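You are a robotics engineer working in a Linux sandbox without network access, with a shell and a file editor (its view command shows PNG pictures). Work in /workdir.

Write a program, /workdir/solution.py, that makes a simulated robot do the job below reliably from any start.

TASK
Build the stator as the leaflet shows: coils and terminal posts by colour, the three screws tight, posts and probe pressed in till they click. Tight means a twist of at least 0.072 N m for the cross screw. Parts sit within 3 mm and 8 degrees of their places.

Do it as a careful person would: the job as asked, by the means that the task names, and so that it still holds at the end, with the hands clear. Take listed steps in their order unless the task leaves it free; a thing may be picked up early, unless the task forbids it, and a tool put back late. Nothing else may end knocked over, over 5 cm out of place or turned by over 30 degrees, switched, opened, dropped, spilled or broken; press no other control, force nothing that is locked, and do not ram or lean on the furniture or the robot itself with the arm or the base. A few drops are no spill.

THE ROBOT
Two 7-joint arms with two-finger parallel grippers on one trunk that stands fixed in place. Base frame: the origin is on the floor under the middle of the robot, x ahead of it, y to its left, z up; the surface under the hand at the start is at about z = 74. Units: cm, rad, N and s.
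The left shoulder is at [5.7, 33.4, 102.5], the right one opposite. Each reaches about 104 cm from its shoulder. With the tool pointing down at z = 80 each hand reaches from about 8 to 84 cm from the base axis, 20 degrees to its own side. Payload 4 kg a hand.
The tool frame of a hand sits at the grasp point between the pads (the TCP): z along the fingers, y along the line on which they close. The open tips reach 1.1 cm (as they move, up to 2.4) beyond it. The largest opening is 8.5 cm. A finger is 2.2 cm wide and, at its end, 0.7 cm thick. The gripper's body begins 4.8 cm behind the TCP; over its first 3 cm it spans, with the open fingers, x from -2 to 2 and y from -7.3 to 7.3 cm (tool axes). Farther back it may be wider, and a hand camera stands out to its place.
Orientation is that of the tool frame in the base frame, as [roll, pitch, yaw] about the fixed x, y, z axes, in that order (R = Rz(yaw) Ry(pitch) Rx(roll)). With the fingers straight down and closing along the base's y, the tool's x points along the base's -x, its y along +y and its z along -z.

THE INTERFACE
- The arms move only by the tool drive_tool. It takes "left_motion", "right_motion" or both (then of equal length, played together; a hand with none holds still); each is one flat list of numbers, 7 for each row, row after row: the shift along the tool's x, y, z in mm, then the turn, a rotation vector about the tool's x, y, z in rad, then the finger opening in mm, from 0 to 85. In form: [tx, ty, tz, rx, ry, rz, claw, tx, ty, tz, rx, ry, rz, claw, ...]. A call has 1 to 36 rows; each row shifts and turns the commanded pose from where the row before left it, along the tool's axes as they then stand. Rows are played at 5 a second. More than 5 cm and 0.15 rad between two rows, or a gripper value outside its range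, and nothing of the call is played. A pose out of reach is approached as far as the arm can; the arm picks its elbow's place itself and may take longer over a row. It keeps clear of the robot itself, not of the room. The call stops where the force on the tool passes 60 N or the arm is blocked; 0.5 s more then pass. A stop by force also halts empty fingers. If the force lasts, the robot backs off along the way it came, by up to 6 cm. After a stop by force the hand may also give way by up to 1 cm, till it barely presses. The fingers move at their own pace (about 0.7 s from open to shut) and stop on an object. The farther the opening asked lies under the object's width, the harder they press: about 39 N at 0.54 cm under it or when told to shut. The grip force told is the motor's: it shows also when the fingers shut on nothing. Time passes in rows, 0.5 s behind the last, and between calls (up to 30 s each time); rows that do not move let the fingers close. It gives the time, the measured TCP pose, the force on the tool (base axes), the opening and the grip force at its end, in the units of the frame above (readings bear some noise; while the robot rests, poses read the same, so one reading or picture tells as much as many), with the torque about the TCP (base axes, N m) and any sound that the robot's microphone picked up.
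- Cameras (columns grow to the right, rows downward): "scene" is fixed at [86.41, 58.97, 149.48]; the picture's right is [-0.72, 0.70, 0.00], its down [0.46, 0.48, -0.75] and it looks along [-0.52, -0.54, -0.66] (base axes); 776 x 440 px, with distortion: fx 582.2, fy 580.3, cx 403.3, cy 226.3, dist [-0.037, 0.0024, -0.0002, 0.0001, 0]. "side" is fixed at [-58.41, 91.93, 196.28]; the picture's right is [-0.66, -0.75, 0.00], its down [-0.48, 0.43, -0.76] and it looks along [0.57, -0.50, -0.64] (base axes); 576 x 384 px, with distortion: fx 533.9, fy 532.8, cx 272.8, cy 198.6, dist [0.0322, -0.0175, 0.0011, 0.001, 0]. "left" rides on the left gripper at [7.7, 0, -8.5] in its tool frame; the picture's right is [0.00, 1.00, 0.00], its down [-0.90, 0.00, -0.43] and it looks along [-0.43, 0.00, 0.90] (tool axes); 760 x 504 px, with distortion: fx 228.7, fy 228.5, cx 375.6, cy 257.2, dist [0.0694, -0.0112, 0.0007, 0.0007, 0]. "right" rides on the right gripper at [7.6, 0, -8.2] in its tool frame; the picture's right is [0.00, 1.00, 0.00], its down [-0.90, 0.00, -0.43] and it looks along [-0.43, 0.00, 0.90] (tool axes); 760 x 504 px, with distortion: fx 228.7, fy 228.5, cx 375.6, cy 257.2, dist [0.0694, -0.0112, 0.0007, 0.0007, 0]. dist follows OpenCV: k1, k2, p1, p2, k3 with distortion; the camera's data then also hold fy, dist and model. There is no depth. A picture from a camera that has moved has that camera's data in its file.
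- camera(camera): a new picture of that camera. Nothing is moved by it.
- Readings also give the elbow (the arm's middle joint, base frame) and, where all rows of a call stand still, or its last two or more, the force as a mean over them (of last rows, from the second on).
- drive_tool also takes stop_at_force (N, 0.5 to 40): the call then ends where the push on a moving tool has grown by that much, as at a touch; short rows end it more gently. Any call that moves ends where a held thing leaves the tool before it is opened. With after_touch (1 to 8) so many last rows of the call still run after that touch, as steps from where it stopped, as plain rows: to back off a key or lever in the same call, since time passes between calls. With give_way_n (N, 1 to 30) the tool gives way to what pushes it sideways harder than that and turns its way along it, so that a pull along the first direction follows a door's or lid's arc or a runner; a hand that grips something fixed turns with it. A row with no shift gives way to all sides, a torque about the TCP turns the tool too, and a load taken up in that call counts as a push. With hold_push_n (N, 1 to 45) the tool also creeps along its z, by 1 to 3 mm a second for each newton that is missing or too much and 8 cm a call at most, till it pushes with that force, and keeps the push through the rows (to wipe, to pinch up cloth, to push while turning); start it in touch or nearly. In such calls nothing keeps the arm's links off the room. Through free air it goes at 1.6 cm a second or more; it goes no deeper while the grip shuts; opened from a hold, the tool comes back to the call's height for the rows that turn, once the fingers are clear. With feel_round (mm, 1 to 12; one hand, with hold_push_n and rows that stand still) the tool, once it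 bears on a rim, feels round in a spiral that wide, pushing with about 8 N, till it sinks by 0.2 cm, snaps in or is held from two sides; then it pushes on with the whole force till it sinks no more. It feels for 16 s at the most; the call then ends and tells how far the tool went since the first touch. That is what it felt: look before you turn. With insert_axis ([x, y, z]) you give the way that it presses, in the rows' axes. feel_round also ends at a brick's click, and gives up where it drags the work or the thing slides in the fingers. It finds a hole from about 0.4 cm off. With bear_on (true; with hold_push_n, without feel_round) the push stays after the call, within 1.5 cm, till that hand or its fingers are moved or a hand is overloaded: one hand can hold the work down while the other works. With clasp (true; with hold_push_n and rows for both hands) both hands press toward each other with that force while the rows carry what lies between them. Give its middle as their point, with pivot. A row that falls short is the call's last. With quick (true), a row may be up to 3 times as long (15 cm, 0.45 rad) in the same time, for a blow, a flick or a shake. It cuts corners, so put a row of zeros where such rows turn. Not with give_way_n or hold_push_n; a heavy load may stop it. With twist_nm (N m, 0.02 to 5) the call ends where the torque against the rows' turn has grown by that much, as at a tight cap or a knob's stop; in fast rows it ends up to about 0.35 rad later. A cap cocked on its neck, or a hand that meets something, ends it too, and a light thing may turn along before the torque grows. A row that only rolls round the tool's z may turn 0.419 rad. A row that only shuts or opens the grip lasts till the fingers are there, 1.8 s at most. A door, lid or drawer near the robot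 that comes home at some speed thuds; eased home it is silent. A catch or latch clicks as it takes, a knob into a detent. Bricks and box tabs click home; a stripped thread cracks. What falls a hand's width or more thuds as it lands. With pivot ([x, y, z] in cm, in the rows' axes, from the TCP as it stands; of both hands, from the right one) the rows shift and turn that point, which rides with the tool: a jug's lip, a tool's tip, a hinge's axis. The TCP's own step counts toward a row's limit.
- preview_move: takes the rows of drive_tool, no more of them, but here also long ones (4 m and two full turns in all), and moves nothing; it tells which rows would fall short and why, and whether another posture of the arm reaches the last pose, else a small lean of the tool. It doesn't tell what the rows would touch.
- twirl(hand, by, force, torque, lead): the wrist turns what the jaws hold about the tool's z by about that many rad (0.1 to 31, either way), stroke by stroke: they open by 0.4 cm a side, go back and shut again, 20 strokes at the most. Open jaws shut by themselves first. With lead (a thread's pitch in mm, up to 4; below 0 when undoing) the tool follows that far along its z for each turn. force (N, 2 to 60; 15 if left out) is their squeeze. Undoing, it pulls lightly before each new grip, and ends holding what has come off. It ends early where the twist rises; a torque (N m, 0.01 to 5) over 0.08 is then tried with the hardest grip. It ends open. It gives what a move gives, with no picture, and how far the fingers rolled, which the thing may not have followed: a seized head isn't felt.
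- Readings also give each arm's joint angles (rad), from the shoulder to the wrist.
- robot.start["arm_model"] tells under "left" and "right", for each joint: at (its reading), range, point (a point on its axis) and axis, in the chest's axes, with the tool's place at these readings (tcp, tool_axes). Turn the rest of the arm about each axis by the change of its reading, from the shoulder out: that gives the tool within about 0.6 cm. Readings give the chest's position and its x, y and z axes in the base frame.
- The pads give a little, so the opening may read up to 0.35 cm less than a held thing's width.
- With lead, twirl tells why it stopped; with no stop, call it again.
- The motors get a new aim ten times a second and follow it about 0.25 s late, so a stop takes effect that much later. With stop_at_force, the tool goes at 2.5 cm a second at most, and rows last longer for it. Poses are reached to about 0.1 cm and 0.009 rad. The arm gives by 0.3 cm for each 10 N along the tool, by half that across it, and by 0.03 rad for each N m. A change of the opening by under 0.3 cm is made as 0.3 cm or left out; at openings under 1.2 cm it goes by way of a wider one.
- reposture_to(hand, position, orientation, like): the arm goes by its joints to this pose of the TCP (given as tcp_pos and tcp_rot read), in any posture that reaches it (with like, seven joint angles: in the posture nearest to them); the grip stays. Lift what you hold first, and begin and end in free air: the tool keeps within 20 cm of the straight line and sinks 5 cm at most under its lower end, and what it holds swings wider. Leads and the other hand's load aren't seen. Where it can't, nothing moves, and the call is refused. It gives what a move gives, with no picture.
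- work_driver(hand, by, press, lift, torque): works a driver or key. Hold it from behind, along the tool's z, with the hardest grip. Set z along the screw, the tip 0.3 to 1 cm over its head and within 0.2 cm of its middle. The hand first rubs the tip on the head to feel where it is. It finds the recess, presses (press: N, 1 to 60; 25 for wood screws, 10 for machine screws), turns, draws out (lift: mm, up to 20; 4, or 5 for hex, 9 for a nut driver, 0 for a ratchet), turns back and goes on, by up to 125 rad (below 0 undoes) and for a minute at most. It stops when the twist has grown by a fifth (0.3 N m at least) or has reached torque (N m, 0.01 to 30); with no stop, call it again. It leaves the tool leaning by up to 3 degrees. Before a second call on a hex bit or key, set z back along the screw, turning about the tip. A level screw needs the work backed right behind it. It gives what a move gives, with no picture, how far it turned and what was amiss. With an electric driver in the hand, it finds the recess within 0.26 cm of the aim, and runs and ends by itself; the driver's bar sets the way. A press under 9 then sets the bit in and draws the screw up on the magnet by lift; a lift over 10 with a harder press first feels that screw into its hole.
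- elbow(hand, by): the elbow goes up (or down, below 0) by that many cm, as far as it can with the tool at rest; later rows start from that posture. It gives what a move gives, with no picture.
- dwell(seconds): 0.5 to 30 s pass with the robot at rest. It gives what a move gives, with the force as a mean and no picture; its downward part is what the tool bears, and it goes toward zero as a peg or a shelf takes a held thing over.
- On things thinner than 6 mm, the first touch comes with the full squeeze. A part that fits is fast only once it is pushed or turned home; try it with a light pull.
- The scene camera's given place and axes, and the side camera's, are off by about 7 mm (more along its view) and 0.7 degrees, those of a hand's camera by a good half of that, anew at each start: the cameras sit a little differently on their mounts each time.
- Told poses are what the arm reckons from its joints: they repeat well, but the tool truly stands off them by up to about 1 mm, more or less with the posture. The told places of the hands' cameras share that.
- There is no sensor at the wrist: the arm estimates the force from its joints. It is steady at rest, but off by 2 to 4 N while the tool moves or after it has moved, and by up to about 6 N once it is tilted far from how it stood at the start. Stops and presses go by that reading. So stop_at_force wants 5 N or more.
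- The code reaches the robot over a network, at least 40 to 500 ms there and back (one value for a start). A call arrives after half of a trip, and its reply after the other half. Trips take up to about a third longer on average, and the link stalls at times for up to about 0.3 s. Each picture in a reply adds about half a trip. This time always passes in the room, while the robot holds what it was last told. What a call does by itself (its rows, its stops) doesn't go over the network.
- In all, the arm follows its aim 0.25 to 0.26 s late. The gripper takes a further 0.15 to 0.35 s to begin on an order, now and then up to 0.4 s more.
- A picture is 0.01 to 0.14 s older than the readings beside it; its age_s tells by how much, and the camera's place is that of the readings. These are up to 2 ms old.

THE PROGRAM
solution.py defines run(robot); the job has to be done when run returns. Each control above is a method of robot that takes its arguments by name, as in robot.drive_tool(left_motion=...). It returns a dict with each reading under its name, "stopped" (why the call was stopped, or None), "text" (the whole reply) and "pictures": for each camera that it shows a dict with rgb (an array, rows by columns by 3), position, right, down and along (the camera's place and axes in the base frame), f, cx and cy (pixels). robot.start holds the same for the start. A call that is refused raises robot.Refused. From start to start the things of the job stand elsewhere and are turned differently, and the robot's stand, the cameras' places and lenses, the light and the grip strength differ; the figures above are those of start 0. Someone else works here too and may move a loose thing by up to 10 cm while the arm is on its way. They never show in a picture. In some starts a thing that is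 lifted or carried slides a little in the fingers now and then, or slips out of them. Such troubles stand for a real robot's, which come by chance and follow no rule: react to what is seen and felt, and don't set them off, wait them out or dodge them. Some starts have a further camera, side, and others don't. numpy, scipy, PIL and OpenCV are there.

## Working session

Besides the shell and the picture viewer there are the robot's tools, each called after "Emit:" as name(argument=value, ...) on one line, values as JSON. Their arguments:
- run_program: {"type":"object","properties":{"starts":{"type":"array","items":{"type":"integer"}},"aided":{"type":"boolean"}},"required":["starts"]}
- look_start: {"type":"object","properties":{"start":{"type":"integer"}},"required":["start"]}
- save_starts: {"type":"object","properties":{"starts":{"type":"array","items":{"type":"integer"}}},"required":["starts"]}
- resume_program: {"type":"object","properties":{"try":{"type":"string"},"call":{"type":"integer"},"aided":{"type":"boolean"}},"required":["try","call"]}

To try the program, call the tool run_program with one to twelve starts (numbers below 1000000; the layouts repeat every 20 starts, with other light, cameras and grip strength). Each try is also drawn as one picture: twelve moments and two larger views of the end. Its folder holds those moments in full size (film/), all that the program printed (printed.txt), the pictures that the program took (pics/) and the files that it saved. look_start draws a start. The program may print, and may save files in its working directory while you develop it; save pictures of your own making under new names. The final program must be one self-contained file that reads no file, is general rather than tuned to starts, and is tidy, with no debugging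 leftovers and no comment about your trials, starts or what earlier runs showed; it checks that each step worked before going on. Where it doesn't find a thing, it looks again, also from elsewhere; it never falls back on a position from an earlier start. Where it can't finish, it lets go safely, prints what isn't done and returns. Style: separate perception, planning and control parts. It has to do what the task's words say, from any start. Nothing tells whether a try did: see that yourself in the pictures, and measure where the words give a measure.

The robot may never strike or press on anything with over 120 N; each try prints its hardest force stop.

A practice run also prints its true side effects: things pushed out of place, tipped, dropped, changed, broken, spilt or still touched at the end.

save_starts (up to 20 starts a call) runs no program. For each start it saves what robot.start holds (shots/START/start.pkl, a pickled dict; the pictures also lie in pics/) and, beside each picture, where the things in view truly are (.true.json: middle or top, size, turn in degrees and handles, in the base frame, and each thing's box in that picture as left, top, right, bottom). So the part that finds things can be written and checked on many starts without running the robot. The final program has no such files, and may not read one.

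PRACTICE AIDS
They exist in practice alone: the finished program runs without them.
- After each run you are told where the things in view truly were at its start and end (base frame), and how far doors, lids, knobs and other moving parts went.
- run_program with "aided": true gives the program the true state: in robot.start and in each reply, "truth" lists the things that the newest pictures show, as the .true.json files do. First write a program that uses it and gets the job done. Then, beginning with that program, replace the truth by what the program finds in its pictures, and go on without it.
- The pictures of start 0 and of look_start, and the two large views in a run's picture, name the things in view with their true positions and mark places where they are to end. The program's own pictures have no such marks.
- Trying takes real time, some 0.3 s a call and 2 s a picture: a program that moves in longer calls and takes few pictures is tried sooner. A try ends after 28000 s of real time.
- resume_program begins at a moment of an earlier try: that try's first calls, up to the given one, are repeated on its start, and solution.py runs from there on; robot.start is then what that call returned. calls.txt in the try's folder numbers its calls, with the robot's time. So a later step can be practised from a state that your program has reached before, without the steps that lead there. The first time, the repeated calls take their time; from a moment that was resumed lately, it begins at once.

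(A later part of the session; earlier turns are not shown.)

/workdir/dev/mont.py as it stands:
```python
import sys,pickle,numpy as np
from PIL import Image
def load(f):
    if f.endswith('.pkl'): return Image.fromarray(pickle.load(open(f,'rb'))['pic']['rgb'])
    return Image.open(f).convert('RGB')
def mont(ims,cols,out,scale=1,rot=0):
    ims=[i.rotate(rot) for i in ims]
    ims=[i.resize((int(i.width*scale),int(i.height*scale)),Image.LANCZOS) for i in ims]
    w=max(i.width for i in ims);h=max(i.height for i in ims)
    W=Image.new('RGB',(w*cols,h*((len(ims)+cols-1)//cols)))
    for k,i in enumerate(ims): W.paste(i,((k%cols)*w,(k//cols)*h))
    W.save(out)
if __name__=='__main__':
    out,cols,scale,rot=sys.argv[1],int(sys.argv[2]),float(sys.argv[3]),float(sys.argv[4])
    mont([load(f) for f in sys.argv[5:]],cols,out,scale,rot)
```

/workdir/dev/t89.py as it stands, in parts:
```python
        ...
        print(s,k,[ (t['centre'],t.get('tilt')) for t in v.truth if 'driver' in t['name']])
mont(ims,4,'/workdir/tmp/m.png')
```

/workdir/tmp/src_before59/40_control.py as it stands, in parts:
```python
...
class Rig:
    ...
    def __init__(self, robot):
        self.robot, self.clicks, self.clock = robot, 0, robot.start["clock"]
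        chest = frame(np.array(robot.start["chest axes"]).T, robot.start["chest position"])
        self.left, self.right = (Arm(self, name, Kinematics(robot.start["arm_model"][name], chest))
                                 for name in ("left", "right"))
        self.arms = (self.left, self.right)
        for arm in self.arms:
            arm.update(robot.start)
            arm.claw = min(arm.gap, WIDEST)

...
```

Emit:
run_program(starts=[90,91,92,93,94,95,96,97,98,99,100,101])

```text
start 90: the program ran to its end; ended at 2032 s after 688 calls; force stops 0; side effects: none; picture: runs/059_start90/film.png
truly, at the start (base frame, cm): stator housing middle [58.9, 3.5, 77.3], turned 177.0 degrees; red stator coil middle [40.7, 4.4, 77.1], turned -141.0 degrees; yellow stator coil middle [38.2, 13.5, 77.1], turned 158.0 degrees; blue stator coil middle [31.1, 31.4, 77.1], turned -121.0 degrees; red stator coil middle [56.2, 36.0, 77.1], turned -146.0 degrees; yellow stator coil middle [43.8, 11.8, 77.1], turned -166.0 degrees; blue stator coil middle [38.8, 23.1, 77.1], turned 133.0 degrees; connection ring middle [41.6, -8.4, 74.9], turned -102.0 degrees; cross screw middle [56.0, -9.2, 74.4], turned 133.0 degrees; cross screw middle [45.6, -18.5, 74.3], turned -129.0 degrees; cross screw middle [61.4, -10.0, 74.3], turned -46.0 degrees; red terminal post middle [68.7, -25.6, 74.7], turned -89.0 degrees; yellow terminal post middle [72.0, -31.7, 74.7], turned -145.0 degrees; blue terminal post middle [51.7, -29.9, 74.7], turned -1.0 degrees; temperature probe middle [66.9, -45.8, 74.7], turned 48.0 degrees; cross screwdriver middle [45.1, -36.8, 75.5], turned -14.0 degrees
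truly, at the end (base frame, cm): stator housing middle [58.9, 3.5, 77.3], turned 177.0 degrees; red stator coil middle [62.2, 3.2, 78.4], turned -3.0 degrees; yellow stator coil middle [57.2, 0.8, 78.4], turned -123.0 degrees; blue stator coil middle [60.4, 0.7, 78.4], turned -63.0 degrees; red stator coil middle [55.7, 3.6, 78.4], turned 175.0 degrees; yellow stator coil middle [60.8, 6.2, 78.4], turned 57.0 degrees; blue stator coil middle [57.5, 6.4, 78.4], turned 118.0 degrees; connection ring middle [59.0, 4.4, 81.5], turned 177.0 degrees; cross screw middle [63.7, -0.3, 80.7], turned 96.0 degrees; cross screw middle [59.2, 9.6, 80.7], turned -153.0 degrees; cross screw middle [53.8, 0.2, 80.7], turned -159.0 degrees; red terminal post middle [62.9, 5.4, 83.2], turned -133.0 degrees; yellow terminal post middle [55.3, 5.9, 83.2], turned -123.0 degrees; blue terminal post middle [58.7, -0.9, 83.2], turned -136.0 degrees; temperature probe middle [52.7, 3.8, 79.8], turned -94.0 degrees; cross screwdriver middle [46.1, -36.8, 75.5], turned -14.0 degrees
The stator is built.

start 91: the program ran to its end; ended at 2286 s after 752 calls; force stops 0; side effects: none; picture: runs/059_start91/film.png
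truly, at the start (base frame, cm): stator housing middle [37.1, -8.2, 77.3], turned 13.0 degrees; red stator coil middle [28.7, 8.0, 77.1], turned -60.0 degrees; yellow stator coil middle [47.1, 17.6, 77.1], turned -27.0 degrees; blue stator coil middle [30.9, 27.7, 77.1], turned -159.0 degrees; red stator coil middle [53.4, 24.1, 77.1], turned -99.0 degrees; yellow stator coil middle [46.4, 7.5, 77.1], turned -33.0 degrees; blue stator coil middle [39.9, 5.3, 77.1], turned 149.0 degrees; connection ring middle [36.2, -29.6, 74.9], turned 28.0 degrees; cross screw middle [58.2, -25.9, 74.3], turned -94.0 degrees; cross screw middle [53.0, -25.8, 75.4], turned -90.0 degrees; cross screw middle [47.2, -38.7, 74.3], turned 39.0 degrees; red terminal post middle [64.6, -34.0, 74.7], turned 84.0 degrees; yellow terminal post middle [59.1, -40.4, 74.7], turned 24.0 degrees; blue terminal post middle [58.7, -35.9, 74.7], turned 34.0 degrees; temperature probe middle [54.1, -51.9, 74.7], turned -98.0 degrees; cross screwdriver middle [38.8, -45.2, 75.5], turned 9.0 degrees
truly, at the end (base frame, cm): stator housing middle [37.1, -8.3, 77.3], turned 14.0 degrees; red stator coil middle [40.3, -7.6, 78.4], turned 13.0 degrees; yellow stator coil middle [36.3, -11.4, 78.4], turned -106.0 degrees; blue stator coil middle [39.4, -10.6, 78.4], turned -46.0 degrees; red stator coil middle [34.0, -9.1, 78.4], turned -166.0 degrees; yellow stator coil middle [38.1, -5.2, 78.4], turned 74.0 degrees; blue stator coil middle [34.9, -5.9, 78.4], turned 133.0 degrees; connection ring middle [37.4, -9.1, 81.5], turned 14.0 degrees; cross screw middle [41.2, -3.7, 80.7], turned -123.0 degrees; cross screw middle [38.6, -14.2, 80.7], turned 174.0 degrees; red terminal post middle [34.0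, -11.3, 83.2], turned -137.0 degrees; yellow terminal post middle [41.4, -9.5, 83.2], turned -110.0 degrees; blue terminal post middle [36.1, -4.0, 83.2], turned -108.0 degrees; temperature probe middle [43.3, -6.8, 79.8], turned -119.0 degrees; cross screwdriver middle [39.8, -45.2, 75.5], turned 9.0 degrees
tightening screw 3: the screwdriver doesn't sit straight in the hand
The stator is built.

start 92: the program ran to its end; ended at 1762 s after 590 calls; force stops 0; side effects: none; picture: runs/059_start92/film.png
truly, at the start (base frame, cm): stator housing middle [50.3, 2.5, 77.3], turned -11.0 degrees; red stator coil middle [46.3, 15.2, 77.1], turned -17.0 degrees; yellow stator coil middle [49.3, 33.0, 77.1], turned 30.0 degrees; blue stator coil middle [49.7, 22.3, 77.1], turned -177.0 degrees; red stator coil middle [68.6, 33.9, 77.1], turned 44.0 degrees; yellow stator coil middle [61.1, 22.1, 77.1], turned -142.0 degrees; blue stator coil middle [40.1, 23.3, 77.1], turned -113.0 degrees; connection ring middle [45.1, -22.1, 74.9], turned 173.0 degrees; cross screw middle [57.6, -9.2, 74.3], turned -86.0 degrees; cross screw middle [57.0, -14.5, 74.3], turned -77.0 degrees; cross screw middle [57.5, -23.4, 74.3], turned -128.0 degrees; red terminal post middle [63.0, -26.6, 76.1], turned -90.0 degrees; yellow terminal post middle [52.1, -44.4, 74.7], turned -154.0 degrees; blue terminal post middle [77.9, -25.0, 74.7], turned 25.0 degrees; temperature probe middle [69.1, -37.6, 74.7], turned 33.0 degrees; cross screwdriver middle [44.9, -35.3, 75.5], turned -4.0 degrees
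truly, at the end (base frame, cm): stator housing middle [50.3, 2.5, 77.3], turned -11.0 degrees; red stator coil middle [53.4, 2.0, 78.4], turned -11.0 degrees; yellow stator coil middle [52.5, 5.0, 78.4], turned 49.0 degrees; blue stator coil middle [49.2, 5.6, 78.4], turned 109.0 degrees; red stator coil middle [47.1, 3.2, 78.4], turned 169.0 degrees; yellow stator coil middle [48.2, 0.1, 78.4], turned -131.0 degrees; blue stator coil middle [51.4, -0.5, 78.4], turned -72.0 degrees; connection ring middle [50.2, 1.7, 81.5], turned -11.0 degrees; cross screw middle [55.9, 5.0, 80.7], turned -103.0 degrees; red terminal post middle [46.2, 1.1, 83.2], turned -71.0 degrees; yellow terminal post middle [53.7, -0.3, 83.2], turned -98.0 degrees; blue terminal post middle [51.1, 6.9, 83.2], turned -87.0 degrees; temperature probe middle [56.5, 1.4, 79.8], turned -71.0 degrees; cross screwdriver middle [45.9, -35.3, 75.5], turned -4.0 degrees
The stator is built.

start 93: the program ran to its end; ended at 2389 s after 876 calls; force stops 0; side effects: none; picture: runs/059_start93/film.png
truly, at the start (base frame, cm): stator housing middle [29.3, 4.2, 77.3], turned 169.0 degrees; red stator coil middle [42.0, 12.6, 77.1], turned 154.0 degrees; yellow stator coil middle [44.8, 34.7, 77.1], turned -61.0 degrees; blue stator coil middle [33.0, 47.3, 77.1], turned -59.0 degrees; red stator coil middle [45.6, 44.2, 77.1], turned -19.0 degrees; yellow stator coil middle [41.9, 28.0, 77.1], turned -162.0 degrees; blue stator coil middle [23.8, 34.1, 77.1], turned -128.0 degrees; connection ring middle [28.5, -15.8, 74.9], turned 25.0 degrees; cross screw middle [39.4, -8.3, 74.3], turned 93.0 degrees; cross screw middle [48.0, -15.8, 75.4], turned -90.0 degrees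; cross screw middle [40.9, -25.9, 74.3], turned 14.0 degrees; red terminal post middle [42.0, -22.1, 74.7], turned -2.0 degrees; yellow terminal post middle [62.6, -25.3, 74.7], turned -72.0 degrees; blue terminal post middle [56.8, -20.9, 74.7], turned -48.0 degrees; temperature probe middle [45.9, -40.8, 74.7], turned 68.0 degrees; leaflet middle [63.4, 6.9, 87.3], turned -85.0 degrees
truly, at the end (base frame, cm): stator housing middle [29.3, 4.2, 77.3], turned 169.0 degrees; red stator coil middle [26.1, 4.9, 78.4], turned 170.0 degrees; yellow stator coil middle [27.2, 1.7, 78.4], turned -132.0 degrees; blue stator coil middle [28.2, 7.3, 78.4], turned 109.0 degrees; red stator coil middle [32.5, 3.6, 78.4], turned -11.0 degrees; yellow stator coil middle [31.4, 6.7, 78.4], turned 50.0 degrees; blue stator coil middle [30.4, 1.2, 78.4], turned -71.0 degrees; connection ring middle [29.4, 5.1, 81.5], turned 169.0 degrees; cross screw middle [33.6, -0.2, 80.7], turned -124.0 degrees; cross screw middle [30.5, 10.2, 80.7], turned -8.0 degrees; red terminal post middle [33.4, 5.7, 83.2], turned -55.0 degrees; yellow terminal post middle [25.9, 7.1, 83.2], turned -47.0 degrees; blue terminal post middle [28.4, -0.1, 83.2], turned -124.0 degrees; temperature probe middle [23.1, 5.4, 79.8], turned -55.0 degrees; cross screwdriver middle [30.8, -34.1, 75.5], turned -1.0 degrees
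red coils: the red coil has got away
red coils: the red coil has got away
red coils: the red coil has got away
red coils: the red coil has got away
blue coils: the blue coil has got away
screw 1: the screw has got away
screw 1: the screw has got away
tightening screw 1: the left arm finds no way
The stator is built.

start 94: the program ran to its end; ended at 1929 s after 609 calls; force stops 0; side effects: none; picture: runs/059_start94/film.png
truly, at the start (base frame, cm): stator housing middle [35.4, -6.1, 77.3], turned 130.0 degrees; red stator coil middle [29.6, 13.4, 77.1], turned 106.0 degrees; yellow stator coil middle [46.0, 10.5, 77.1], turned 180.0 degrees; blue stator coil middle [40.7, 23.2, 77.1], turned -158.0 degrees; red stator coil middle [48.7, 26.7, 77.1], turned 177.0 degrees; yellow stator coil middle [37.3, 9.0, 77.1], turned 89.0 degrees; blue stator coil middle [34.2, 20.8, 77.1], turned -54.0 degrees; connection ring middle [29.8, -28.0, 74.9], turned -42.0 degrees; cross screw middle [50.9, -6.5, 74.4], turned 14.0 degrees; cross screw middle [55.8, -6.7, 74.3], turned 124.0 degrees; cross screw middle [41.7, -32.0, 74.3], turned -98.0 degrees; red terminal post middle [61.4, -22.3, 74.7], turned 168.0 degrees; yellow terminal post middle [54.0, -37.8, 74.7], turned -179.0 degrees; blue terminal post middle [68.1, -20.0, 74.7], turned -13.0 degrees; temperature probe middle [62.6, -44.1, 74.7], turned -72.0 degrees; leaflet middle [71.5, 5.2, 87.3], turned -89.0 degrees
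truly, at the end (base frame, cm): stator housing middle [35.4, -6.1, 77.3], turned 130.0 degrees; red stator coil middle [37.4, -8.7, 78.4], turned -50.0 degrees; yellow stator coil middle [32.2, -6.7, 78.4], turned -170.0 degrees; blue stator coil middle [36.5, -3.1, 78.4], turned 70.0 degrees; red stator coil middle [33.3, -3.7, 78.4], turned 129.0 degrees; yellow stator coil middle [38.6, -5.7, 78.4], turned 10.0 degrees; blue stator coil middle [34.3, -9.2, 78.4], turned -110.0 degrees; connection ring middle [36.1, -5.6, 81.5], turned 130.0 degrees; cross screw middle [29.5, -4.5, 80.7], turned 32.0 degrees; cross screw middle [36.0, -12.2, 80.7], turned -23.0 degrees; cross screw middle [40.1, -2.2, 80.7], turned -101.0 degrees; red terminal post middle [39.6, -7.7, 83.2], turned 27.0 degrees; yellow terminal post middle [34.7, -1.9, 83.2], turned -106.0 degrees; blue terminal post middle [32.1, -9.0, 83.2], turned -10.0 degrees; temperature probe middle [31.4, -1.3, 79.8], turned 26.0 degrees; cross screwdriver middle [32.3, -44.8, 75.5], turned 1.0 degrees
blue post: the blue post has got away
The stator is built.

start 95: the program ran to its end; ended at 1934 s after 643 calls; force stops 0; side effects: none; picture: runs/059_start95/film.png
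truly, at the start (base frame, cm): stator housing middle [48.2, 1.8, 77.3], turned -113.0 degrees; red stator coil middle [36.7, 20.8, 77.1], turned 36.0 degrees; yellow stator coil middle [53.7, 18.1, 77.1], turned 35.0 degrees; blue stator coil middle [31.3, 50.2, 77.1], turned -22.0 degrees; red stator coil middle [32.7, 37.6, 77.1], turned 107.0 degrees; yellow stator coil middle [46.2, 23.6, 77.1], turned -160.0 degrees; blue stator coil middle [40.8, 31.2, 77.1], turned -90.0 degrees; connection ring middle [36.2, -21.0, 74.9], turned 172.0 degrees; cross screw middle [61.4, 2.0, 74.3], turned 21.0 degrees; cross screw middle [63.1, -12.9, 74.3], turned 3.0 degrees; cross screw middle [63.7, -4.8, 74.3], turned -17.0 degrees; red terminal post middle [62.6, -26.9, 74.7], turned -71.0 degrees; yellow terminal post middle [69.3, -23.0, 74.7], turned 4.0 degrees; blue terminal post middle [63.6, -21.2, 74.7], turned 22.0 degrees; temperature probe middle [51.4, -39.4, 74.7], turned 73.0 degrees; cross screwdriver middle [37.9, -34.7, 75.5], turned 6.0 degrees
truly, at the end (base frame, cm): stator housing middle [48.2, 1.8, 77.3], turned -113.0 degrees; red stator coil middle [49.6, 4.7, 78.4], turned 67.0 degrees; yellow stator coil middle [50.1, -0.8, 78.4], turned -54.0 degrees; blue stator coil middle [51.4, 2.1, 78.4], turned 6.0 degrees; red stator coil middle [46.9, -1.2, 78.4], turned -115.0 degrees; yellow stator coil middle [46.3, 4.4, 78.4], turned 126.0 degrees; blue stator coil middle [44.9, 1.4, 78.4], turned -173.0 degrees; connection ring middle [47.3, 2.2, 81.5], turned -114.0 degrees; cross screw middle [53.4, 5.0, 80.7], turned -119.0 degrees; cross screw middle [49.4, -4.2, 80.7], turned -155.0 degrees; cross screw middle [42.6, 4.2, 80.7],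 turned 11.0 degrees; red terminal post middle [47.7, 6.2, 83.2], turned -86.0 degrees; yellow terminal post middle [44.6, -0.8, 83.2], turned -67.0 degrees; blue terminal post middle [52.2, 0.0, 83.2], turned -41.0 degrees; temperature probe middle [45.7, -4.0, 79.8], turned -127.0 degrees; cross screwdriver middle [38.8, -34.7, 75.5], turned 6.0 degrees
screw 2: the screw has got away
screw 3: the screw has got away
blue post: the blue post has got away
The stator is built.

start 96: the program ran to its end; ended at 4045 s after 1198 calls; force stops 0; side effects: none; picture: runs/059_start96/film.png
truly, at the start (base frame, cm): stator housing middle [67.6, -3.1, 77.3], turned -69.0 degrees; red stator coil middle [48.9, 2.6, 77.1], turned 75.0 degrees; yellow stator coil middle [50.0, 26.3, 77.1], turned -164.0 degrees; blue stator coil middle [58.9, 36.0, 77.1], turned 87.0 degrees; red stator coil middle [69.3, 32.6, 77.1], turned -166.0 degrees; yellow stator coil middle [58.5, 13.7, 77.1], turned 46.0 degrees; blue stator coil middle [43.4, 27.4, 77.1], turned -158.0 degrees; connection ring middle [47.7, -20.2, 74.9], turned 168.0 degrees; cross screw middle [53.8, -3.2, 74.3], turned -140.0 degrees; cross screw middle [60.4, -18.1, 74.3], turned -122.0 degrees; cross screw middle [63.0, -25.0, 74.3], turned 115.0 degrees; red terminal post middle [61.9, -32.8, 74.7], turned -160.0 degrees; yellow terminal post middle [57.5, -31.9, 74.7], turned -80.0 degrees; blue terminal post middle [76.8, -29.3, 74.7], turned -160.0 degrees; temperature probe middle [57.7, -25.5, 74.7], turned -180.0 degrees; cross screwdriver middle [50.4, -41.0, 75.5], turned -14.0 degrees
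truly, at the end (base frame, cm): stator housing middle [67.6, -3.1, 77.3], turned -69.0 degrees; red stator coil middle [68.8, -6.1, 78.4], turned -69.0 degrees; yellow stator coil middle [70.9, -3.5, 78.4], turned -9.0 degrees; blue stator coil middle [69.7, -0.5, 78.4], turned 50.0 degrees; red stator coil middle [66.5, 0.0, 78.4], turned 111.0 degrees; yellow stator coil middle [64.5, -2.6, 78.4], turned 172.0 degrees; blue stator coil middle [65.6, -5.6, 78.4], turned -130.0 degrees; connection ring middle [66.8, -3.4, 81.5], turned -69.0 degrees; cross screw middle [72.7, -6.5, 80.7], turned 23.0 degrees; red terminal post middle [64.2, -0.3, 83.2], turned -134.0 degrees; yellow terminal post middle [66.9, -7.4, 83.2], turned -141.0 degrees; blue terminal post middle [71.7, -1.5, 83.2], turned -139.0 degrees; temperature probe middle [69.9, -8.9, 79.8], turned -126.0 degrees; cross screwdriver middle [51.3, -41.1, 75.5], turned -15.0 degrees
red coils: the red coil has got away
tightening screw 1: the screwdriver has got away
tightening screw 1: the screwdriver has got away
The stator is built.

start 97: the program ran to its end; ended at 2105 s after 730 calls; force stops 0; side effects: none; picture: runs/059_start97/film.png
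truly, at the start (base frame, cm): stator housing middle [56.9, 1.6, 77.3], turned -16.0 degrees; red stator coil middle [44.7, 14.9, 77.1], turned -134.0 degrees; yellow stator coil middle [56.1, 29.1, 77.1], turned 111.0 degrees; blue stator coil middle [38.9, 41.0, 77.1], turned 0.0 degrees; red stator coil middle [61.7, 41.9, 77.1], turned 63.0 degrees; yellow stator coil middle [41.4, 8.1, 77.1], turned 31.0 degrees; blue stator coil middle [45.0, 29.0, 77.1], turned -112.0 degrees; connection ring middle [43.4, -16.9, 74.9], turned 20.0 degrees; cross screw middle [72.8, -17.4, 74.3], turned -104.0 degrees; cross screw middle [71.0, -11.4, 74.3], turned 30.0 degrees; cross screw middle [67.8, -19.7, 74.4], turned 118.0 degrees; red terminal post middle [50.9, -35.3, 74.7], turned 171.0 degrees; yellow terminal post middle [45.3, -42.3, 74.7], turned -56.0 degrees; blue terminal post middle [63.0, -23.0, 76.1], turned -90.0 degrees; temperature probe middle [68.9, -36.6, 74.7], turned 141.0 degrees; cross screwdriver middle [50.4, -28.9, 75.5], turned 1.0 degrees
truly, at the end (base frame, cm): stator housing middle [56.8, 1.6, 77.3], turned -16.0 degrees; red stator coil middle [53.7, 2.5, 78.4], turned 165.0 degrees; yellow stator coil middle [54.5, -0.7, 78.4], turned -136.0 degrees; blue stator coil middle [57.7, -1.6, 78.4], turned -74.0 degrees; red stator coil middle [60.0, 0.7, 78.4], turned -14.0 degrees; yellow stator coil middle [59.1, 3.9, 78.4], turned 45.0 degrees; blue stator coil middle [56.0, 4.7, 78.4], turned 104.0 degrees; connection ring middle [56.6, 0.7, 81.5], turned -16.0 degrees; cross screw middle [55.2, -4.3, 80.7], turned -116.0 degrees; cross screw middle [62.6, 3.6, 80.7], turned -129.0 degrees; cross screw middle [52.9, 6.3, 80.7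], turned -137.0 degrees; red terminal post middle [52.6, 0.5, 83.2], turned -135.0 degrees; yellow terminal post middle [60.0, -1.6, 83.2], turned -158.0 degrees; blue terminal post middle [58.1, 5.8, 83.2], turned -46.0 degrees; temperature probe middle [62.9, -0.1, 79.8], turned -79.0 degrees; cross screwdriver middle [51.4, -28.9, 75.9], turned 0.0 degrees
yellow coils: the yellow coil has got away
yellow coils: the yellow coil has got away
yellow coils: the yellow coil has got away
The stator is built.

start 98: the program ran to its end; ended at 2153 s after 743 calls; force stops 0; side effects: none; picture: runs/059_start98/film.png
truly, at the start (base frame, cm): stator housing middle [57.5, -9.9, 77.3], turned 175.0 degrees; red stator coil middle [43.2, -4.3, 77.1], turned 62.0 degrees; yellow stator coil middle [67.4, 14.2, 77.1], turned 33.0 degrees; blue stator coil middle [54.9, 28.0, 77.1], turned -65.0 degrees; red stator coil middle [57.5, 19.5, 77.1], turned -134.0 degrees; yellow stator coil middle [63.5, 3.6, 77.1], turned -67.0 degrees; blue stator coil middle [43.0, 5.3, 77.1], turned -28.0 degrees; connection ring middle [38.0, -29.9, 74.9], turned -71.0 degrees; cross screw middle [70.8, -13.9, 74.3], turned -48.0 degrees; cross screw middle [58.1, -32.4, 74.3], turned -112.0 degrees; cross screw middle [69.2, -29.1, 74.3], turned -39.0 degrees; red terminal post middle [73.2, -45.5, 74.7], turned 41.0 degrees; yellow terminal post middle [71.5, -50.5, 74.7], turned -109.0 degrees; blue terminal post middle [57.4, -37.0, 74.7], turned -163.0 degrees; temperature probe middle [67.2, -58.9, 74.7], turned -89.0 degrees; cross screwdriver middle [46.4, -46.2, 75.5], turned -8.0 degrees
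truly, at the end (base frame, cm): stator housing middle [57.5, -9.8, 77.3], turned 175.0 degrees; red stator coil middle [60.8, -10.2, 78.4], turned -5.0 degrees; yellow stator coil middle [59.5, -7.2, 78.4], turned 56.0 degrees; blue stator coil middle [58.9, -12.7, 78.4], turned -66.0 degrees; red stator coil middle [54.4, -9.6, 78.4], turned 175.0 degrees; yellow stator coil middle [55.7, -12.5, 78.4], turned -126.0 degrees; blue stator coil middle [56.1, -6.9, 78.4], turned 115.0 degrees; connection ring middle [57.6, -8.9, 81.5], turned 175.0 degrees; cross screw middle [58.1, -3.8, 80.7], turned -99.0 degrees; cross screw middle [52.2, -12.9, 80.7], turned -143.0 degrees; cross screw middle [62.2, -13.8, 80.7], turned -177.0 degrees; red terminal post middle [61.5, -8.0, 83.2], turned -142.0 degrees; yellow terminal post middle [53.9, -7.3, 83.2], turned -123.0 degrees; blue terminal post middle [57.1, -14.2, 83.2], turned -125.0 degrees; temperature probe middle [51.3, -9.3, 79.8], turned -81.0 degrees; cross screwdriver middle [47.4, -46.0, 75.5], turned -10.0 degrees
tightening screw 3: the screwdriver doesn't sit straight in the hand
The stator is built.

start 99: the program ran to its end; ended at 2721 s after 1251 calls; force stops 0; side effects: none; picture: runs/059_start99/film.png
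truly, at the start (base frame, cm): stator housing middle [62.7, 6.9, 77.3], turned -101.0 degrees; red stator coil middle [43.9, 12.2, 77.1], turned -130.0 degrees; yellow stator coil middle [66.0, 23.2, 77.1], turned 44.0 degrees; blue stator coil middle [53.9, 28.6, 77.1], turned 21.0 degrees; red stator coil middle [55.8, 37.9, 77.1], turned -9.0 degrees; yellow stator coil middle [54.0, 18.9, 77.1], turned -105.0 degrees; blue stator coil middle [45.4, 27.6, 77.1], turned 109.0 degrees; connection ring middle [44.0, -17.3, 74.9], turned 69.0 degrees; cross screw middle [52.4, -4.5, 74.3], turned -5.0 degrees; cross screw middle [57.3, -12.2, 74.3], turned -172.0 degrees; cross screw middle [70.6, -11.7, 74.3], turned 72.0 degrees; red terminal post middle [76.0, -14.9, 74.7], turned 173.0 degrees; yellow terminal post middle [81.0, -22.2, 74.7], turned -74.0 degrees; blue terminal post middle [67.8, -20.0, 74.7], turned -87.0 degrees; temperature probe middle [68.3, -36.3, 74.7], turned -51.0 degrees; cross screwdriver middle [45.4, -35.4, 75.5], turned 18.0 degrees
truly, at the end (base frame, cm): stator housing middle [62.7, 6.8, 77.3], turned -100.0 degrees; red stator coil middle [62.2, 3.6, 78.4], turned -102.0 degrees; yellow stator coil middle [65.2, 4.7, 78.4], turned -39.0 degrees; blue stator coil middle [65.8, 7.9, 78.4], turned 21.0 degrees; red stator coil middle [63.2, 9.9, 78.4], turned 81.0 degrees; yellow stator coil middle [60.4, 8.6, 78.6], turned 139.0 degrees; blue stator coil middle [59.7, 5.6, 78.4], turned -159.0 degrees; connection ring middle [61.4, 5.9, 82.7], turned -115.0 degrees; cross screw middle [56.7, 7.9, 81.2], turned 58.0 degrees; cross screw middle [67.9, 0.9, 75.6], turned -69.0 degrees; cross screw middle [67.4, 8.6, 82.2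], turned -78.0 degrees; red terminal post middle [76.0, -14.9, 74.7], turned 173.0 degrees; yellow terminal post middle [81.0, -22.2, 74.7], turned -74.0 degrees; blue terminal post middle [67.8, -20.0, 74.7], turned -87.0 degrees; temperature probe middle [68.3, -36.3, 74.7], turned -51.0 degrees; cross screwdriver middle [59.9, 35.1, 74.8], turned -62.0 degrees
tightening screw 1: the screwdriver doesn't sit straight in the hand
tightening screw 1: the housing has been moved
tightening screw 1: the housing has been moved
tightening screw 1: the housing has been moved
tightening screw 2: the screwdriver doesn't sit straight in the hand
tightening screw 2: the housing has been moved
tightening screw 2: the housing has been moved
tightening screw 2: the housing has been moved
tightening screw 2: the housing has been moved
tightening screw 2: the housing has been moved
tightening screw 2: the housing has been moved
tightening screw 2: the screwdriver has got away
Not done: tightening screw 2, tightening screw 3, laying the screwdriver down, blue post, red post, yellow post, probe, putting the screwdriver back

start 100: the program ran to its end; ended at 2628 s after 883 calls; force stops 0; side effects: none; picture: runs/059_start100/film.png
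truly, at the start (base frame, cm): stator housing middle [41.1, 1.2, 77.3], turned -26.0 degrees; red stator coil middle [33.6, 17.3, 77.1], turned 15.0 degrees; yellow stator coil middle [57.7, 25.6, 77.1], turned -81.0 degrees; blue stator coil middle [33.5, 44.4, 77.1], turned 132.0 degrees; red stator coil middle [48.4, 30.8, 77.1], turned 9.0 degrees; yellow stator coil middle [42.5, 20.5, 77.1], turned -7.0 degrees; blue stator coil middle [33.8, 27.3, 77.1], turned 22.0 degrees; connection ring middle [32.1, -24.6, 74.9], turned -97.0 degrees; cross screw middle [39.9, -12.3, 74.3], turned 153.0 degrees; cross screw middle [61.2, -3.8, 74.3], turned -24.0 degrees; cross screw middle [59.2, -7.5, 74.4], turned 104.0 degrees; red terminal post middle [53.0, -31.6, 76.1], turned -90.0 degrees; yellow terminal post middle [53.0, -35.2, 76.1], turned -90.0 degrees; blue terminal post middle [56.1, -16.5, 74.7], turned 87.0 degrees; temperature probe middle [57.9, -25.8, 74.7], turned 16.0 degrees; leaflet middle [77.1, -10.8, 87.3], turned -82.0 degrees
truly, at the end (base frame, cm): stator housing middle [41.1, 1.3, 77.3], turned -26.0 degrees; red stator coil middle [38.2, 2.8, 78.4], turned 153.0 degrees; yellow stator coil middle [38.4, -0.5, 78.4], turned -146.0 degrees; blue stator coil middle [40.9, 4.5, 78.4], turned 94.0 degrees; red stator coil middle [44.0, -0.1, 78.4], turned -26.0 degrees; yellow stator coil middle [43.8, 3.1, 78.4], turned 34.0 degrees; blue stator coil middle [41.4, -2.0, 78.4], turned -87.0 degrees; connection ring middle [40.7, 0.5, 81.5], turned -26.0 degrees; cross screw middle [38.4, -4.2, 80.7], turned -125.0 degrees; cross screw middle [47.1, 2.2, 80.7], turned -172.0 degrees; red terminal post middle [36.7, 1.0, 83.2], turned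 -21.0 degrees; yellow terminal post middle [43.5, -2.4, 83.2], turned -42.0 degrees; blue terminal post middle [43.1, 5.2, 83.2], turned -162.0 degrees; temperature probe middle [15.2, -5.3, 5.3], turned -41.0 degrees; cross screwdriver middle [36.4, -41.4, 75.5], turned -18.0 degrees
red coils: the red coil has got away
probe: the probe has got away
probe: no probe is to be had
Not done: probe, putting the screwdriver back

start 101: the program ran to its end; ended at 2242 s after 787 calls; force stops 0; side effects: none; picture: runs/059_start101/film.png
truly, at the start (base frame, cm): stator housing middle [57.5, 10.5, 77.3], turned 82.0 degrees; red stator coil middle [37.7, 19.1, 77.1], turned 167.0 degrees; yellow stator coil middle [67.7, 33.3, 77.1], turned -82.0 degrees; blue stator coil middle [39.4, 36.8, 77.1], turned 17.0 degrees; red stator coil middle [65.8, 40.9, 77.1], turned 110.0 degrees; yellow stator coil middle [56.0, 25.1, 77.1], turned -18.0 degrees; blue stator coil middle [51.1, 31.7, 77.1], turned 61.0 degrees; connection ring middle [41.8, -8.2, 74.9], turned 16.0 degrees; cross screw middle [57.1, -10.6, 74.4], turned -111.0 degrees; cross screw middle [57.5, -17.2, 74.3], turned -54.0 degrees; cross screw middle [69.6, -24.9, 74.3], turned 50.0 degrees; red terminal post middle [63.0, -30.2, 76.1], turned -139.0 degrees; yellow terminal post middle [75.5, -25.0, 74.7], turned 152.0 degrees; blue terminal post middle [68.0, -31.6, 74.7], turned 118.0 degrees; temperature probe middle [55.2, -36.3, 74.7], turned 60.0 degrees; cross screwdriver middle [47.8, -27.3, 75.5], turned -1.0 degrees
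truly, at the end (base frame, cm): stator housing middle [57.5, 10.5, 77.3], turned 82.0 degrees; red stator coil middle [57.1, 7.3, 78.4], turned -100.0 degrees; yellow stator coil middle [60.1, 8.5, 78.4], turned -36.0 degrees; blue stator coil middle [54.5, 9.2, 78.4], turned -158.0 degrees; red stator coil middle [57.9, 13.7, 78.4], turned 84.0 degrees; yellow stator coil middle [54.8, 12.4, 78.4], turned 142.0 degrees; blue stator coil middle [60.5, 11.7, 78.4], turned 25.0 degrees; connection ring middle [58.3, 10.4, 81.5], turned 83.0 degrees; cross screw middle [54.7, 15.9, 80.7], turned -72.0 degrees; cross screw middle [63.5, 9.6, 80.7], turned -127.0 degrees; red terminal post middle [59.2, 6.4, 83.2], turned -100.0 degrees; yellow terminal post middle [60.1, 14.0, 83.2], turned -53.0 degrees; blue terminal post middle [53.1, 11.0, 83.2], turned -126.0 degrees; temperature probe middle [58.3, 16.7, 79.8], turned -7.0 degrees; cross screwdriver middle [48.7, -27.2, 75.5], turned -3.0 degrees
tightening screw 2: the screwdriver doesn't sit straight in the hand
The stator is built.
```

```bash
cd /workdir; ls runs/059_start99 runs/059_start99/film; ls runs/059_start99/pics | wc -l; ls runs/059_start99/pics | sed -n '1,6p'; cat runs/059_start99/printed.txt | head -20; grep -n -E "work_driver" runs/059_start99/calls.txt | head -30; grep -n -c . runs/059_start100/calls.txt
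```

```text
runs/059_start99:
calls.txt
film
film.png
pics
printed.txt
solution.py

runs/059_start99/film:
00_0s.png
01_64s.png
02_165s.png
03_262s.png
04_408s.png
05_627s.png
06_912s.png
07_1185s.png
08_1459s.png
09_1814s.png
10_2238s.png
11_2721s.png
318
000_left.json
000_left.png
000_right.json
000_right.png
000_scene.json
000_scene.png
tightening screw 1: the screwdriver doesn't sit straight in the hand
tightening screw 1: the housing has been moved
tightening screw 1: the housing has been moved
tightening screw 1: the housing has been moved
tightening screw 2: the screwdriver doesn't sit straight in the hand
tightening screw 2: the housing has been moved
tightening screw 2: the housing has been moved
tightening screw 2: the housing has been moved
tightening screw 2: the housing has been moved
tightening screw 2: the housing has been moved
tightening screw 2: the housing has been moved
tightening screw 2: the screwdriver has got away
Not done: tightening screw 2, tightening screw 3, laying the screwdriver down, blue post, red post, yellow post, probe, putting the screwdriver back
351:351 818.2 s work_driver
358:358 846.1 s work_driver
379:379 905.2 s work_driver
387:387 925.9 s work_driver
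388:388 933.2 s work_driver
523:523 1219.2 s work_driver
524:524 1227.7 s work_driver
676:676 1561.8 s work_driver
677:677 1575.4 s work_driver
745:745 1723.0 s work_driver
746:746 1732.6 s work_driver
753:753 1760.2 s work_driver
754:754 1770.2 s work_driver
879
```

View /workdir/runs/059_start99/film.png

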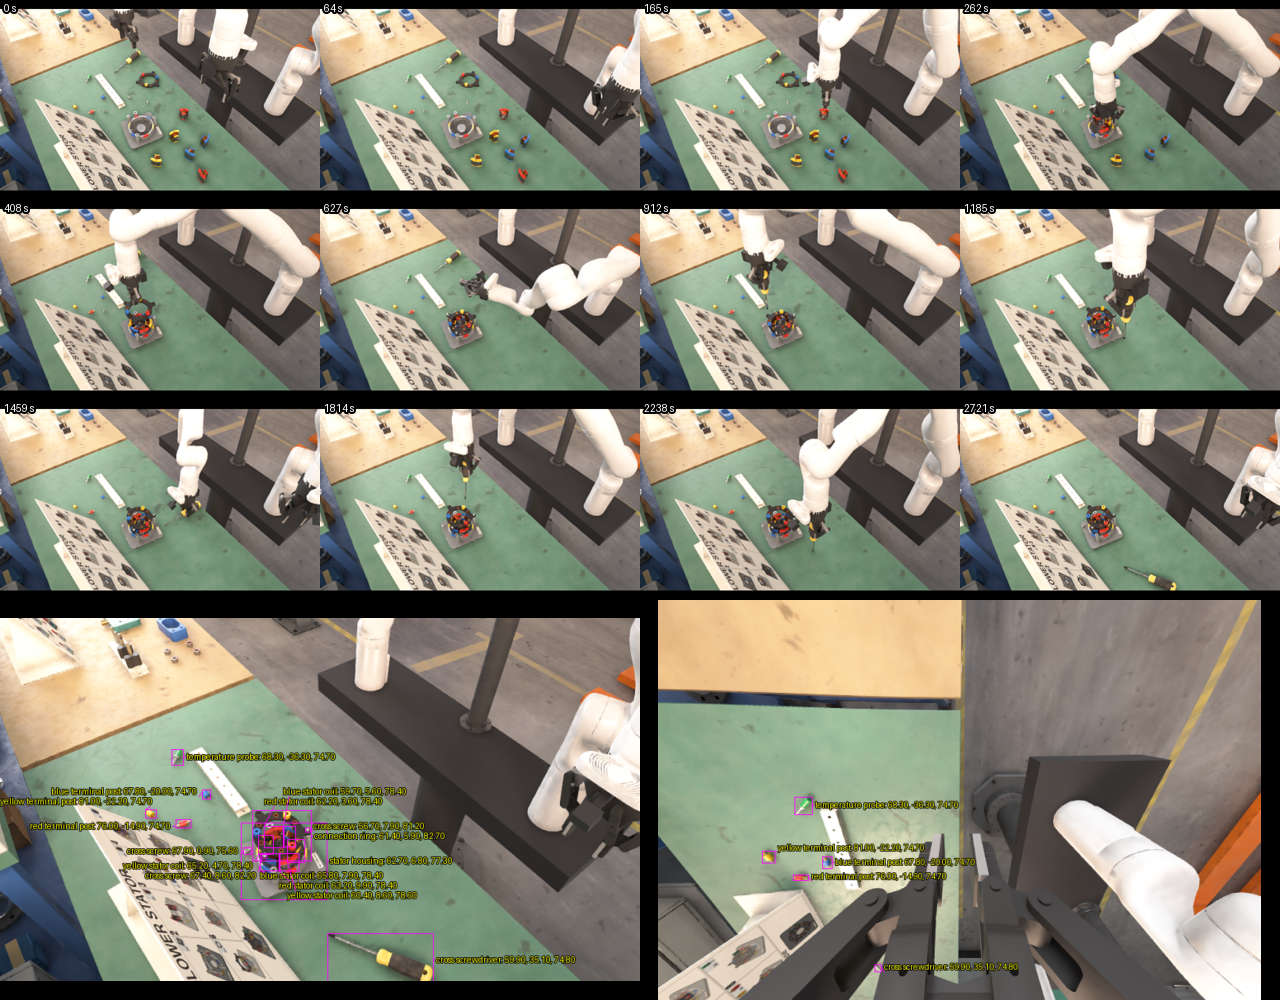

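```bash
cd /workdir; sed -n 325,400p runs/059_start99/calls.txt | awk '{printf "%s:%s:%s  ", $1,$2,substr($4,1,5)}'; echo; ls runs/059_start99/pics/*.png | xargs -n1 basename | tr '\n' ' ' | cut -c1-1500; cat runs/059_start99/pics/040_*.json | head -c 700; grep -c camera runs/059_start99/calls.txt; awk '$4=="camera"{n++; if($1>300&&$1<540) printf "%d:%d ", n,$1}' runs/059_start99/calls.txt
```

```text
325:693.9:drive  326:705.0:repos  327:705.9:repos  328:707.5:drive  329:715.2:repos  330:717.4:repos  331:718.6:drive  332:721.1:drive  333:722.0:drive  334:723.6:drive  335:725.0:drive  336:726.4:drive  337:733.3:repos  338:735.3:repos  339:736.3:drive  340:738.9:drive  341:739.6:drive  342:743.1:drive  343:744.1:drive  344:744.2:camer  345:750.3:repos  346:752.2:repos  347:752.3:camer  348:753.8:drive  349:754.6:drive  350:755.4:drive  351:818.2:work_  352:819.2:drive  353:824.8:repos  354:824.9:camer  355:826.5:drive  356:827.3:drive  357:828.1:drive  358:846.1:work_  359:847.3:drive  360:849.0:repos  361:850.1:repos  362:852.5:drive  363:856.1:drive  364:857.2:drive  365:857.3:camer  366:859.2:drive  367:860.0:drive  368:860.9:drive  369:864.2:drive  370:867.2:drive  371:868.2:drive  372:868.3:camer  373:880.6:repos  374:882.4:repos  375:882.6:camer  376:884.2:drive  377:885.9:drive  378:887.5:drive  379:905.2:work_  380:906.5:drive  381:909.5:repos  382:912.0:repos  383:912.1:camer  384:913.6:drive  385:914.4:drive  386:915.2:drive  387:925.9:work_  388:933.2:work_  389:936.7:drive  390:939.4:repos  391:941.5:repos  392:943.9:drive  393:944.7:drive  394:948.6:drive  395:949.8:drive  396:949.9:camer  397:952.2:drive  398:953.0:drive  399:953.8:drive  400:957.1:drive  
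000_left.png 000_right.png 000_scene.png 000_side.png 009_left.png 011_left.png 016_left.png 018_left.png 022_right.png 025_right.png 029_right.png 032_right.png 041_right.png 044_right.png 046_right.png 058_left.png 060_left.png 063_left.png 066_left.png 075_left.png 085_left.png 089_left.png 099_left.png 1010_left.png 1012_left.png 1015_left.png 1038_right.png 1040_right.png 1042_right.png 1046_right.png 1072_left.png 1074_left.png 1076_left.png 109_left.png 1100_right.png 1102_right.png 1104_right.png 1108_right.png 112_left.png 1133_left.png 1135_left.png 1137_left.png 1162_right.png 1164_right.png 1166_right.png 116_left.png 1170_right.png 1195_left.png 1197_left.png 1199_left.png 1223_right.png 1225_right.png 1227_right.png 1231_right.png 1257_left.png 1259_left.png 125_left.png 1262_left.png 1287_right.png 1289_right.png 1291_right.png 1295_right.png 1310_left.png 1312_left.png 1314_left.png 1316_left.png 135_left.png 137_left.png 140_left.png 144_left.png 154_left.png 163_left.png 166_left.png 169_left.png 180_left.png 189_left.png 193_left.png 203_left.png 212_left.png 216_left.png 224_left.png 231_left.png 235_right.png 262_left.png 280_right.png 305_left.png 321_left.png 348_right.png 363_right.png 390_left.png 393_left.png 401_left.png 412_left.png 420_left.png 423_left.png 433_left.png 447_left.png 455_left.png 460_left.png 467_left.png 475_left.png 482_left.png 488_left.png 494_left.png 501_left.png 506_left.png 534_right.png 536_right.png 538_right.png 542_righ
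155
45:305 46:319 47:344 48:347 49:354 50:365 51:372 52:375 53:383 54:396 55:403 56:408 57:415 58:423 59:430 60:435 61:441 62:448 63:453 64:480 65:482 66:484 67:488 68:516 69:519 70:527 71:529 cat: 'runs/059_start99/pics/040_*.json': No such file or directory
```

```bash
cd /workdir; cat runs/059_start99/pics/390_left.json; echo; cat > dev/t94.py <<'E'
from lib import *
# t94.py rundir x y z radius pics...
d='/workdir/runs/'+sys.argv[1]; p=np.array(list(map(float,sys.argv[2:5]))); R=float(sys.argv[5]); ims=[]
for k in sys.argv[6:]:
    f=glob.glob(f'{d}/pics/{int(k):03d}_*.png')[0]; j=json.load(open(f[:-3]+'json')); j=j.get('camera',j) if isinstance(j.get('camera'),dict) else j
    rgb=np.array(Image.open(f).convert('RGB')); q=p-np.array(j['position']); c=np.array([q@np.array(j[a]) for a in ('right','down','along')])
    uv=np.array([j['cx'],j['cy']])+j['f']*c[:2]/c[2]; r=R*j['f']/np.linalg.norm(q); s=330/(2*r)
    im=cv2.warpAffine(rgb,np.array([[s,0,-(uv[0]-r)*s],[0,s,-(uv[1]-r)*s]]),(330,330),flags=cv2.INTER_CUBIC) if R else cv2.resize(rgb,(497,330))
    cv2.putText(im,k,(5,18),0,.6,(255,255,255),2); ims.append(Image.fromarray(im))
mont(ims,min(len(ims),5 if R else 3),'/workdir/tmp/m.png')
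E
cd dev; python t94.py 059_start99 62.7 6.9 81 10 231 262 305 348 393 401 423 433 455 542
```

```text
{"position": [64.54, 19.28, 101.64], "right": [-0.5035, -0.864, 0.0035], "down": [-0.7815, 0.4571, 0.4246], "along": [-0.3685, 0.211, -0.9054], "f": 228.7, "cx": 375.6, "cy": 257.2, "fy": 228.5, "dist": [0.0694, -0.0112, 0.0007, 0.0007, 0], "model": "radial", "age_s": 0.044}
```

View /workdir/tmp/m.png

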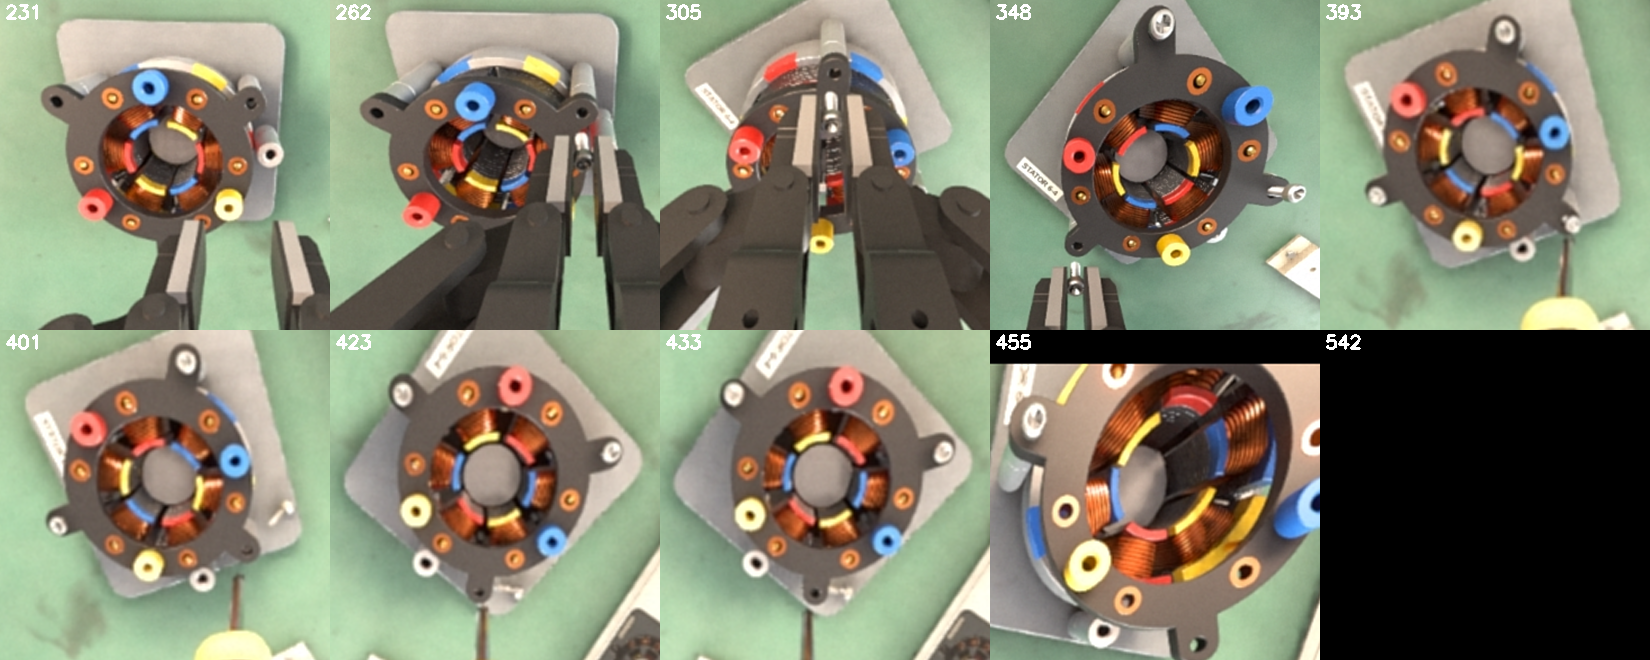

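```bash
cd /workdir/dev; grep -n "^SCREW\b\|^SCREW =\|RING_TOP\b.*=\|^EAR\|^POSTS\|^PROBE" -A1 ../src/10_common.py; python t94.py 059_start99 66.3 1.9 81.8 3 231 262 305 348 393 401 423 455; sed -n 205,250p ../runs/059_start99/calls.txt | awk '{printf "%s:%s:%s  ", $1,$2,substr($4,1,5)}'
```

```text
186:EARS, EAR_CIRCLE = rad([35, 145, 270]), 6.1
187-SOCKETS = {"blue": rad(90), "red": rad(210), "yellow": rad(330)}
--
189:PROBE_HOLE = np.array([6.3, 0.0, 5.45])
190:RING_INNER, RING_OUTER, RING_TOP = 3.51, 5.21, 0.8
191-COIL_INNER, COIL_OUTER, COIL_TOP, PIN_CIRCLE, PIN_TOP = 2.04, 4.63, 5.17, 4.3, 6.2
--
235:SCREW = Peg("screw", ((0, 1.6, 0.21, "steel"), (1.6, 2.0, 0.43, "steel")), -0.05, 1.4, 0.335, rad(9))
236:PROBE = Peg("probe", ((0, 2.4, 0.28, "steel"), (2.4, 3.0, 0.7, "steel"), (3.0, 5.4, 0.62, "green")), 1.05, 4.4)
237:POSTS = {colour: Peg(colour + " post", ((0, 0.9, 0.25, "brass"), (0.9, 2.5, 0.7, colour),
238-                                        (2.5, 2.75, 0.45, "brass"), (2.75, 3.4, 0.25, "brass")), -0.33, 1.35)
205:431.6:drive  206:433.6:drive  207:434.4:drive  208:436.6:drive  209:438.2:drive  210:439.2:drive  211:442.1:repos  212:444.1:repos  213:447.7:repos  214:452.4:repos  215:454.3:repos  216:455.8:drive  217:458.7:repos  218:459.9:drive  219:462.4:drive  220:463.2:drive  221:464.0:drive  222:465.6:drive  223:467.8:drive  224:469.2:drive  225:475.3:repos  226:478.1:repos  227:478.2:camer  228:479.6:drive  229:481.8:drive  230:486.3:drive  231:487.7:drive  232:488.7:drive  233:489.8:drive  234:491.2:drive  235:492.5:drive  236:493.3:drive  237:494.1:drive  238:497.3:drive  239:498.3:drive  240:500.3:drive  241:504.1:repos  242:508.1:repos  243:508.1:camer  244:511.0:drive  245:512.0:drive  246:514.2:drive  247:515.1:drive  248:517.5:drive  249:519.3:drive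  250:520.4:drive  
```

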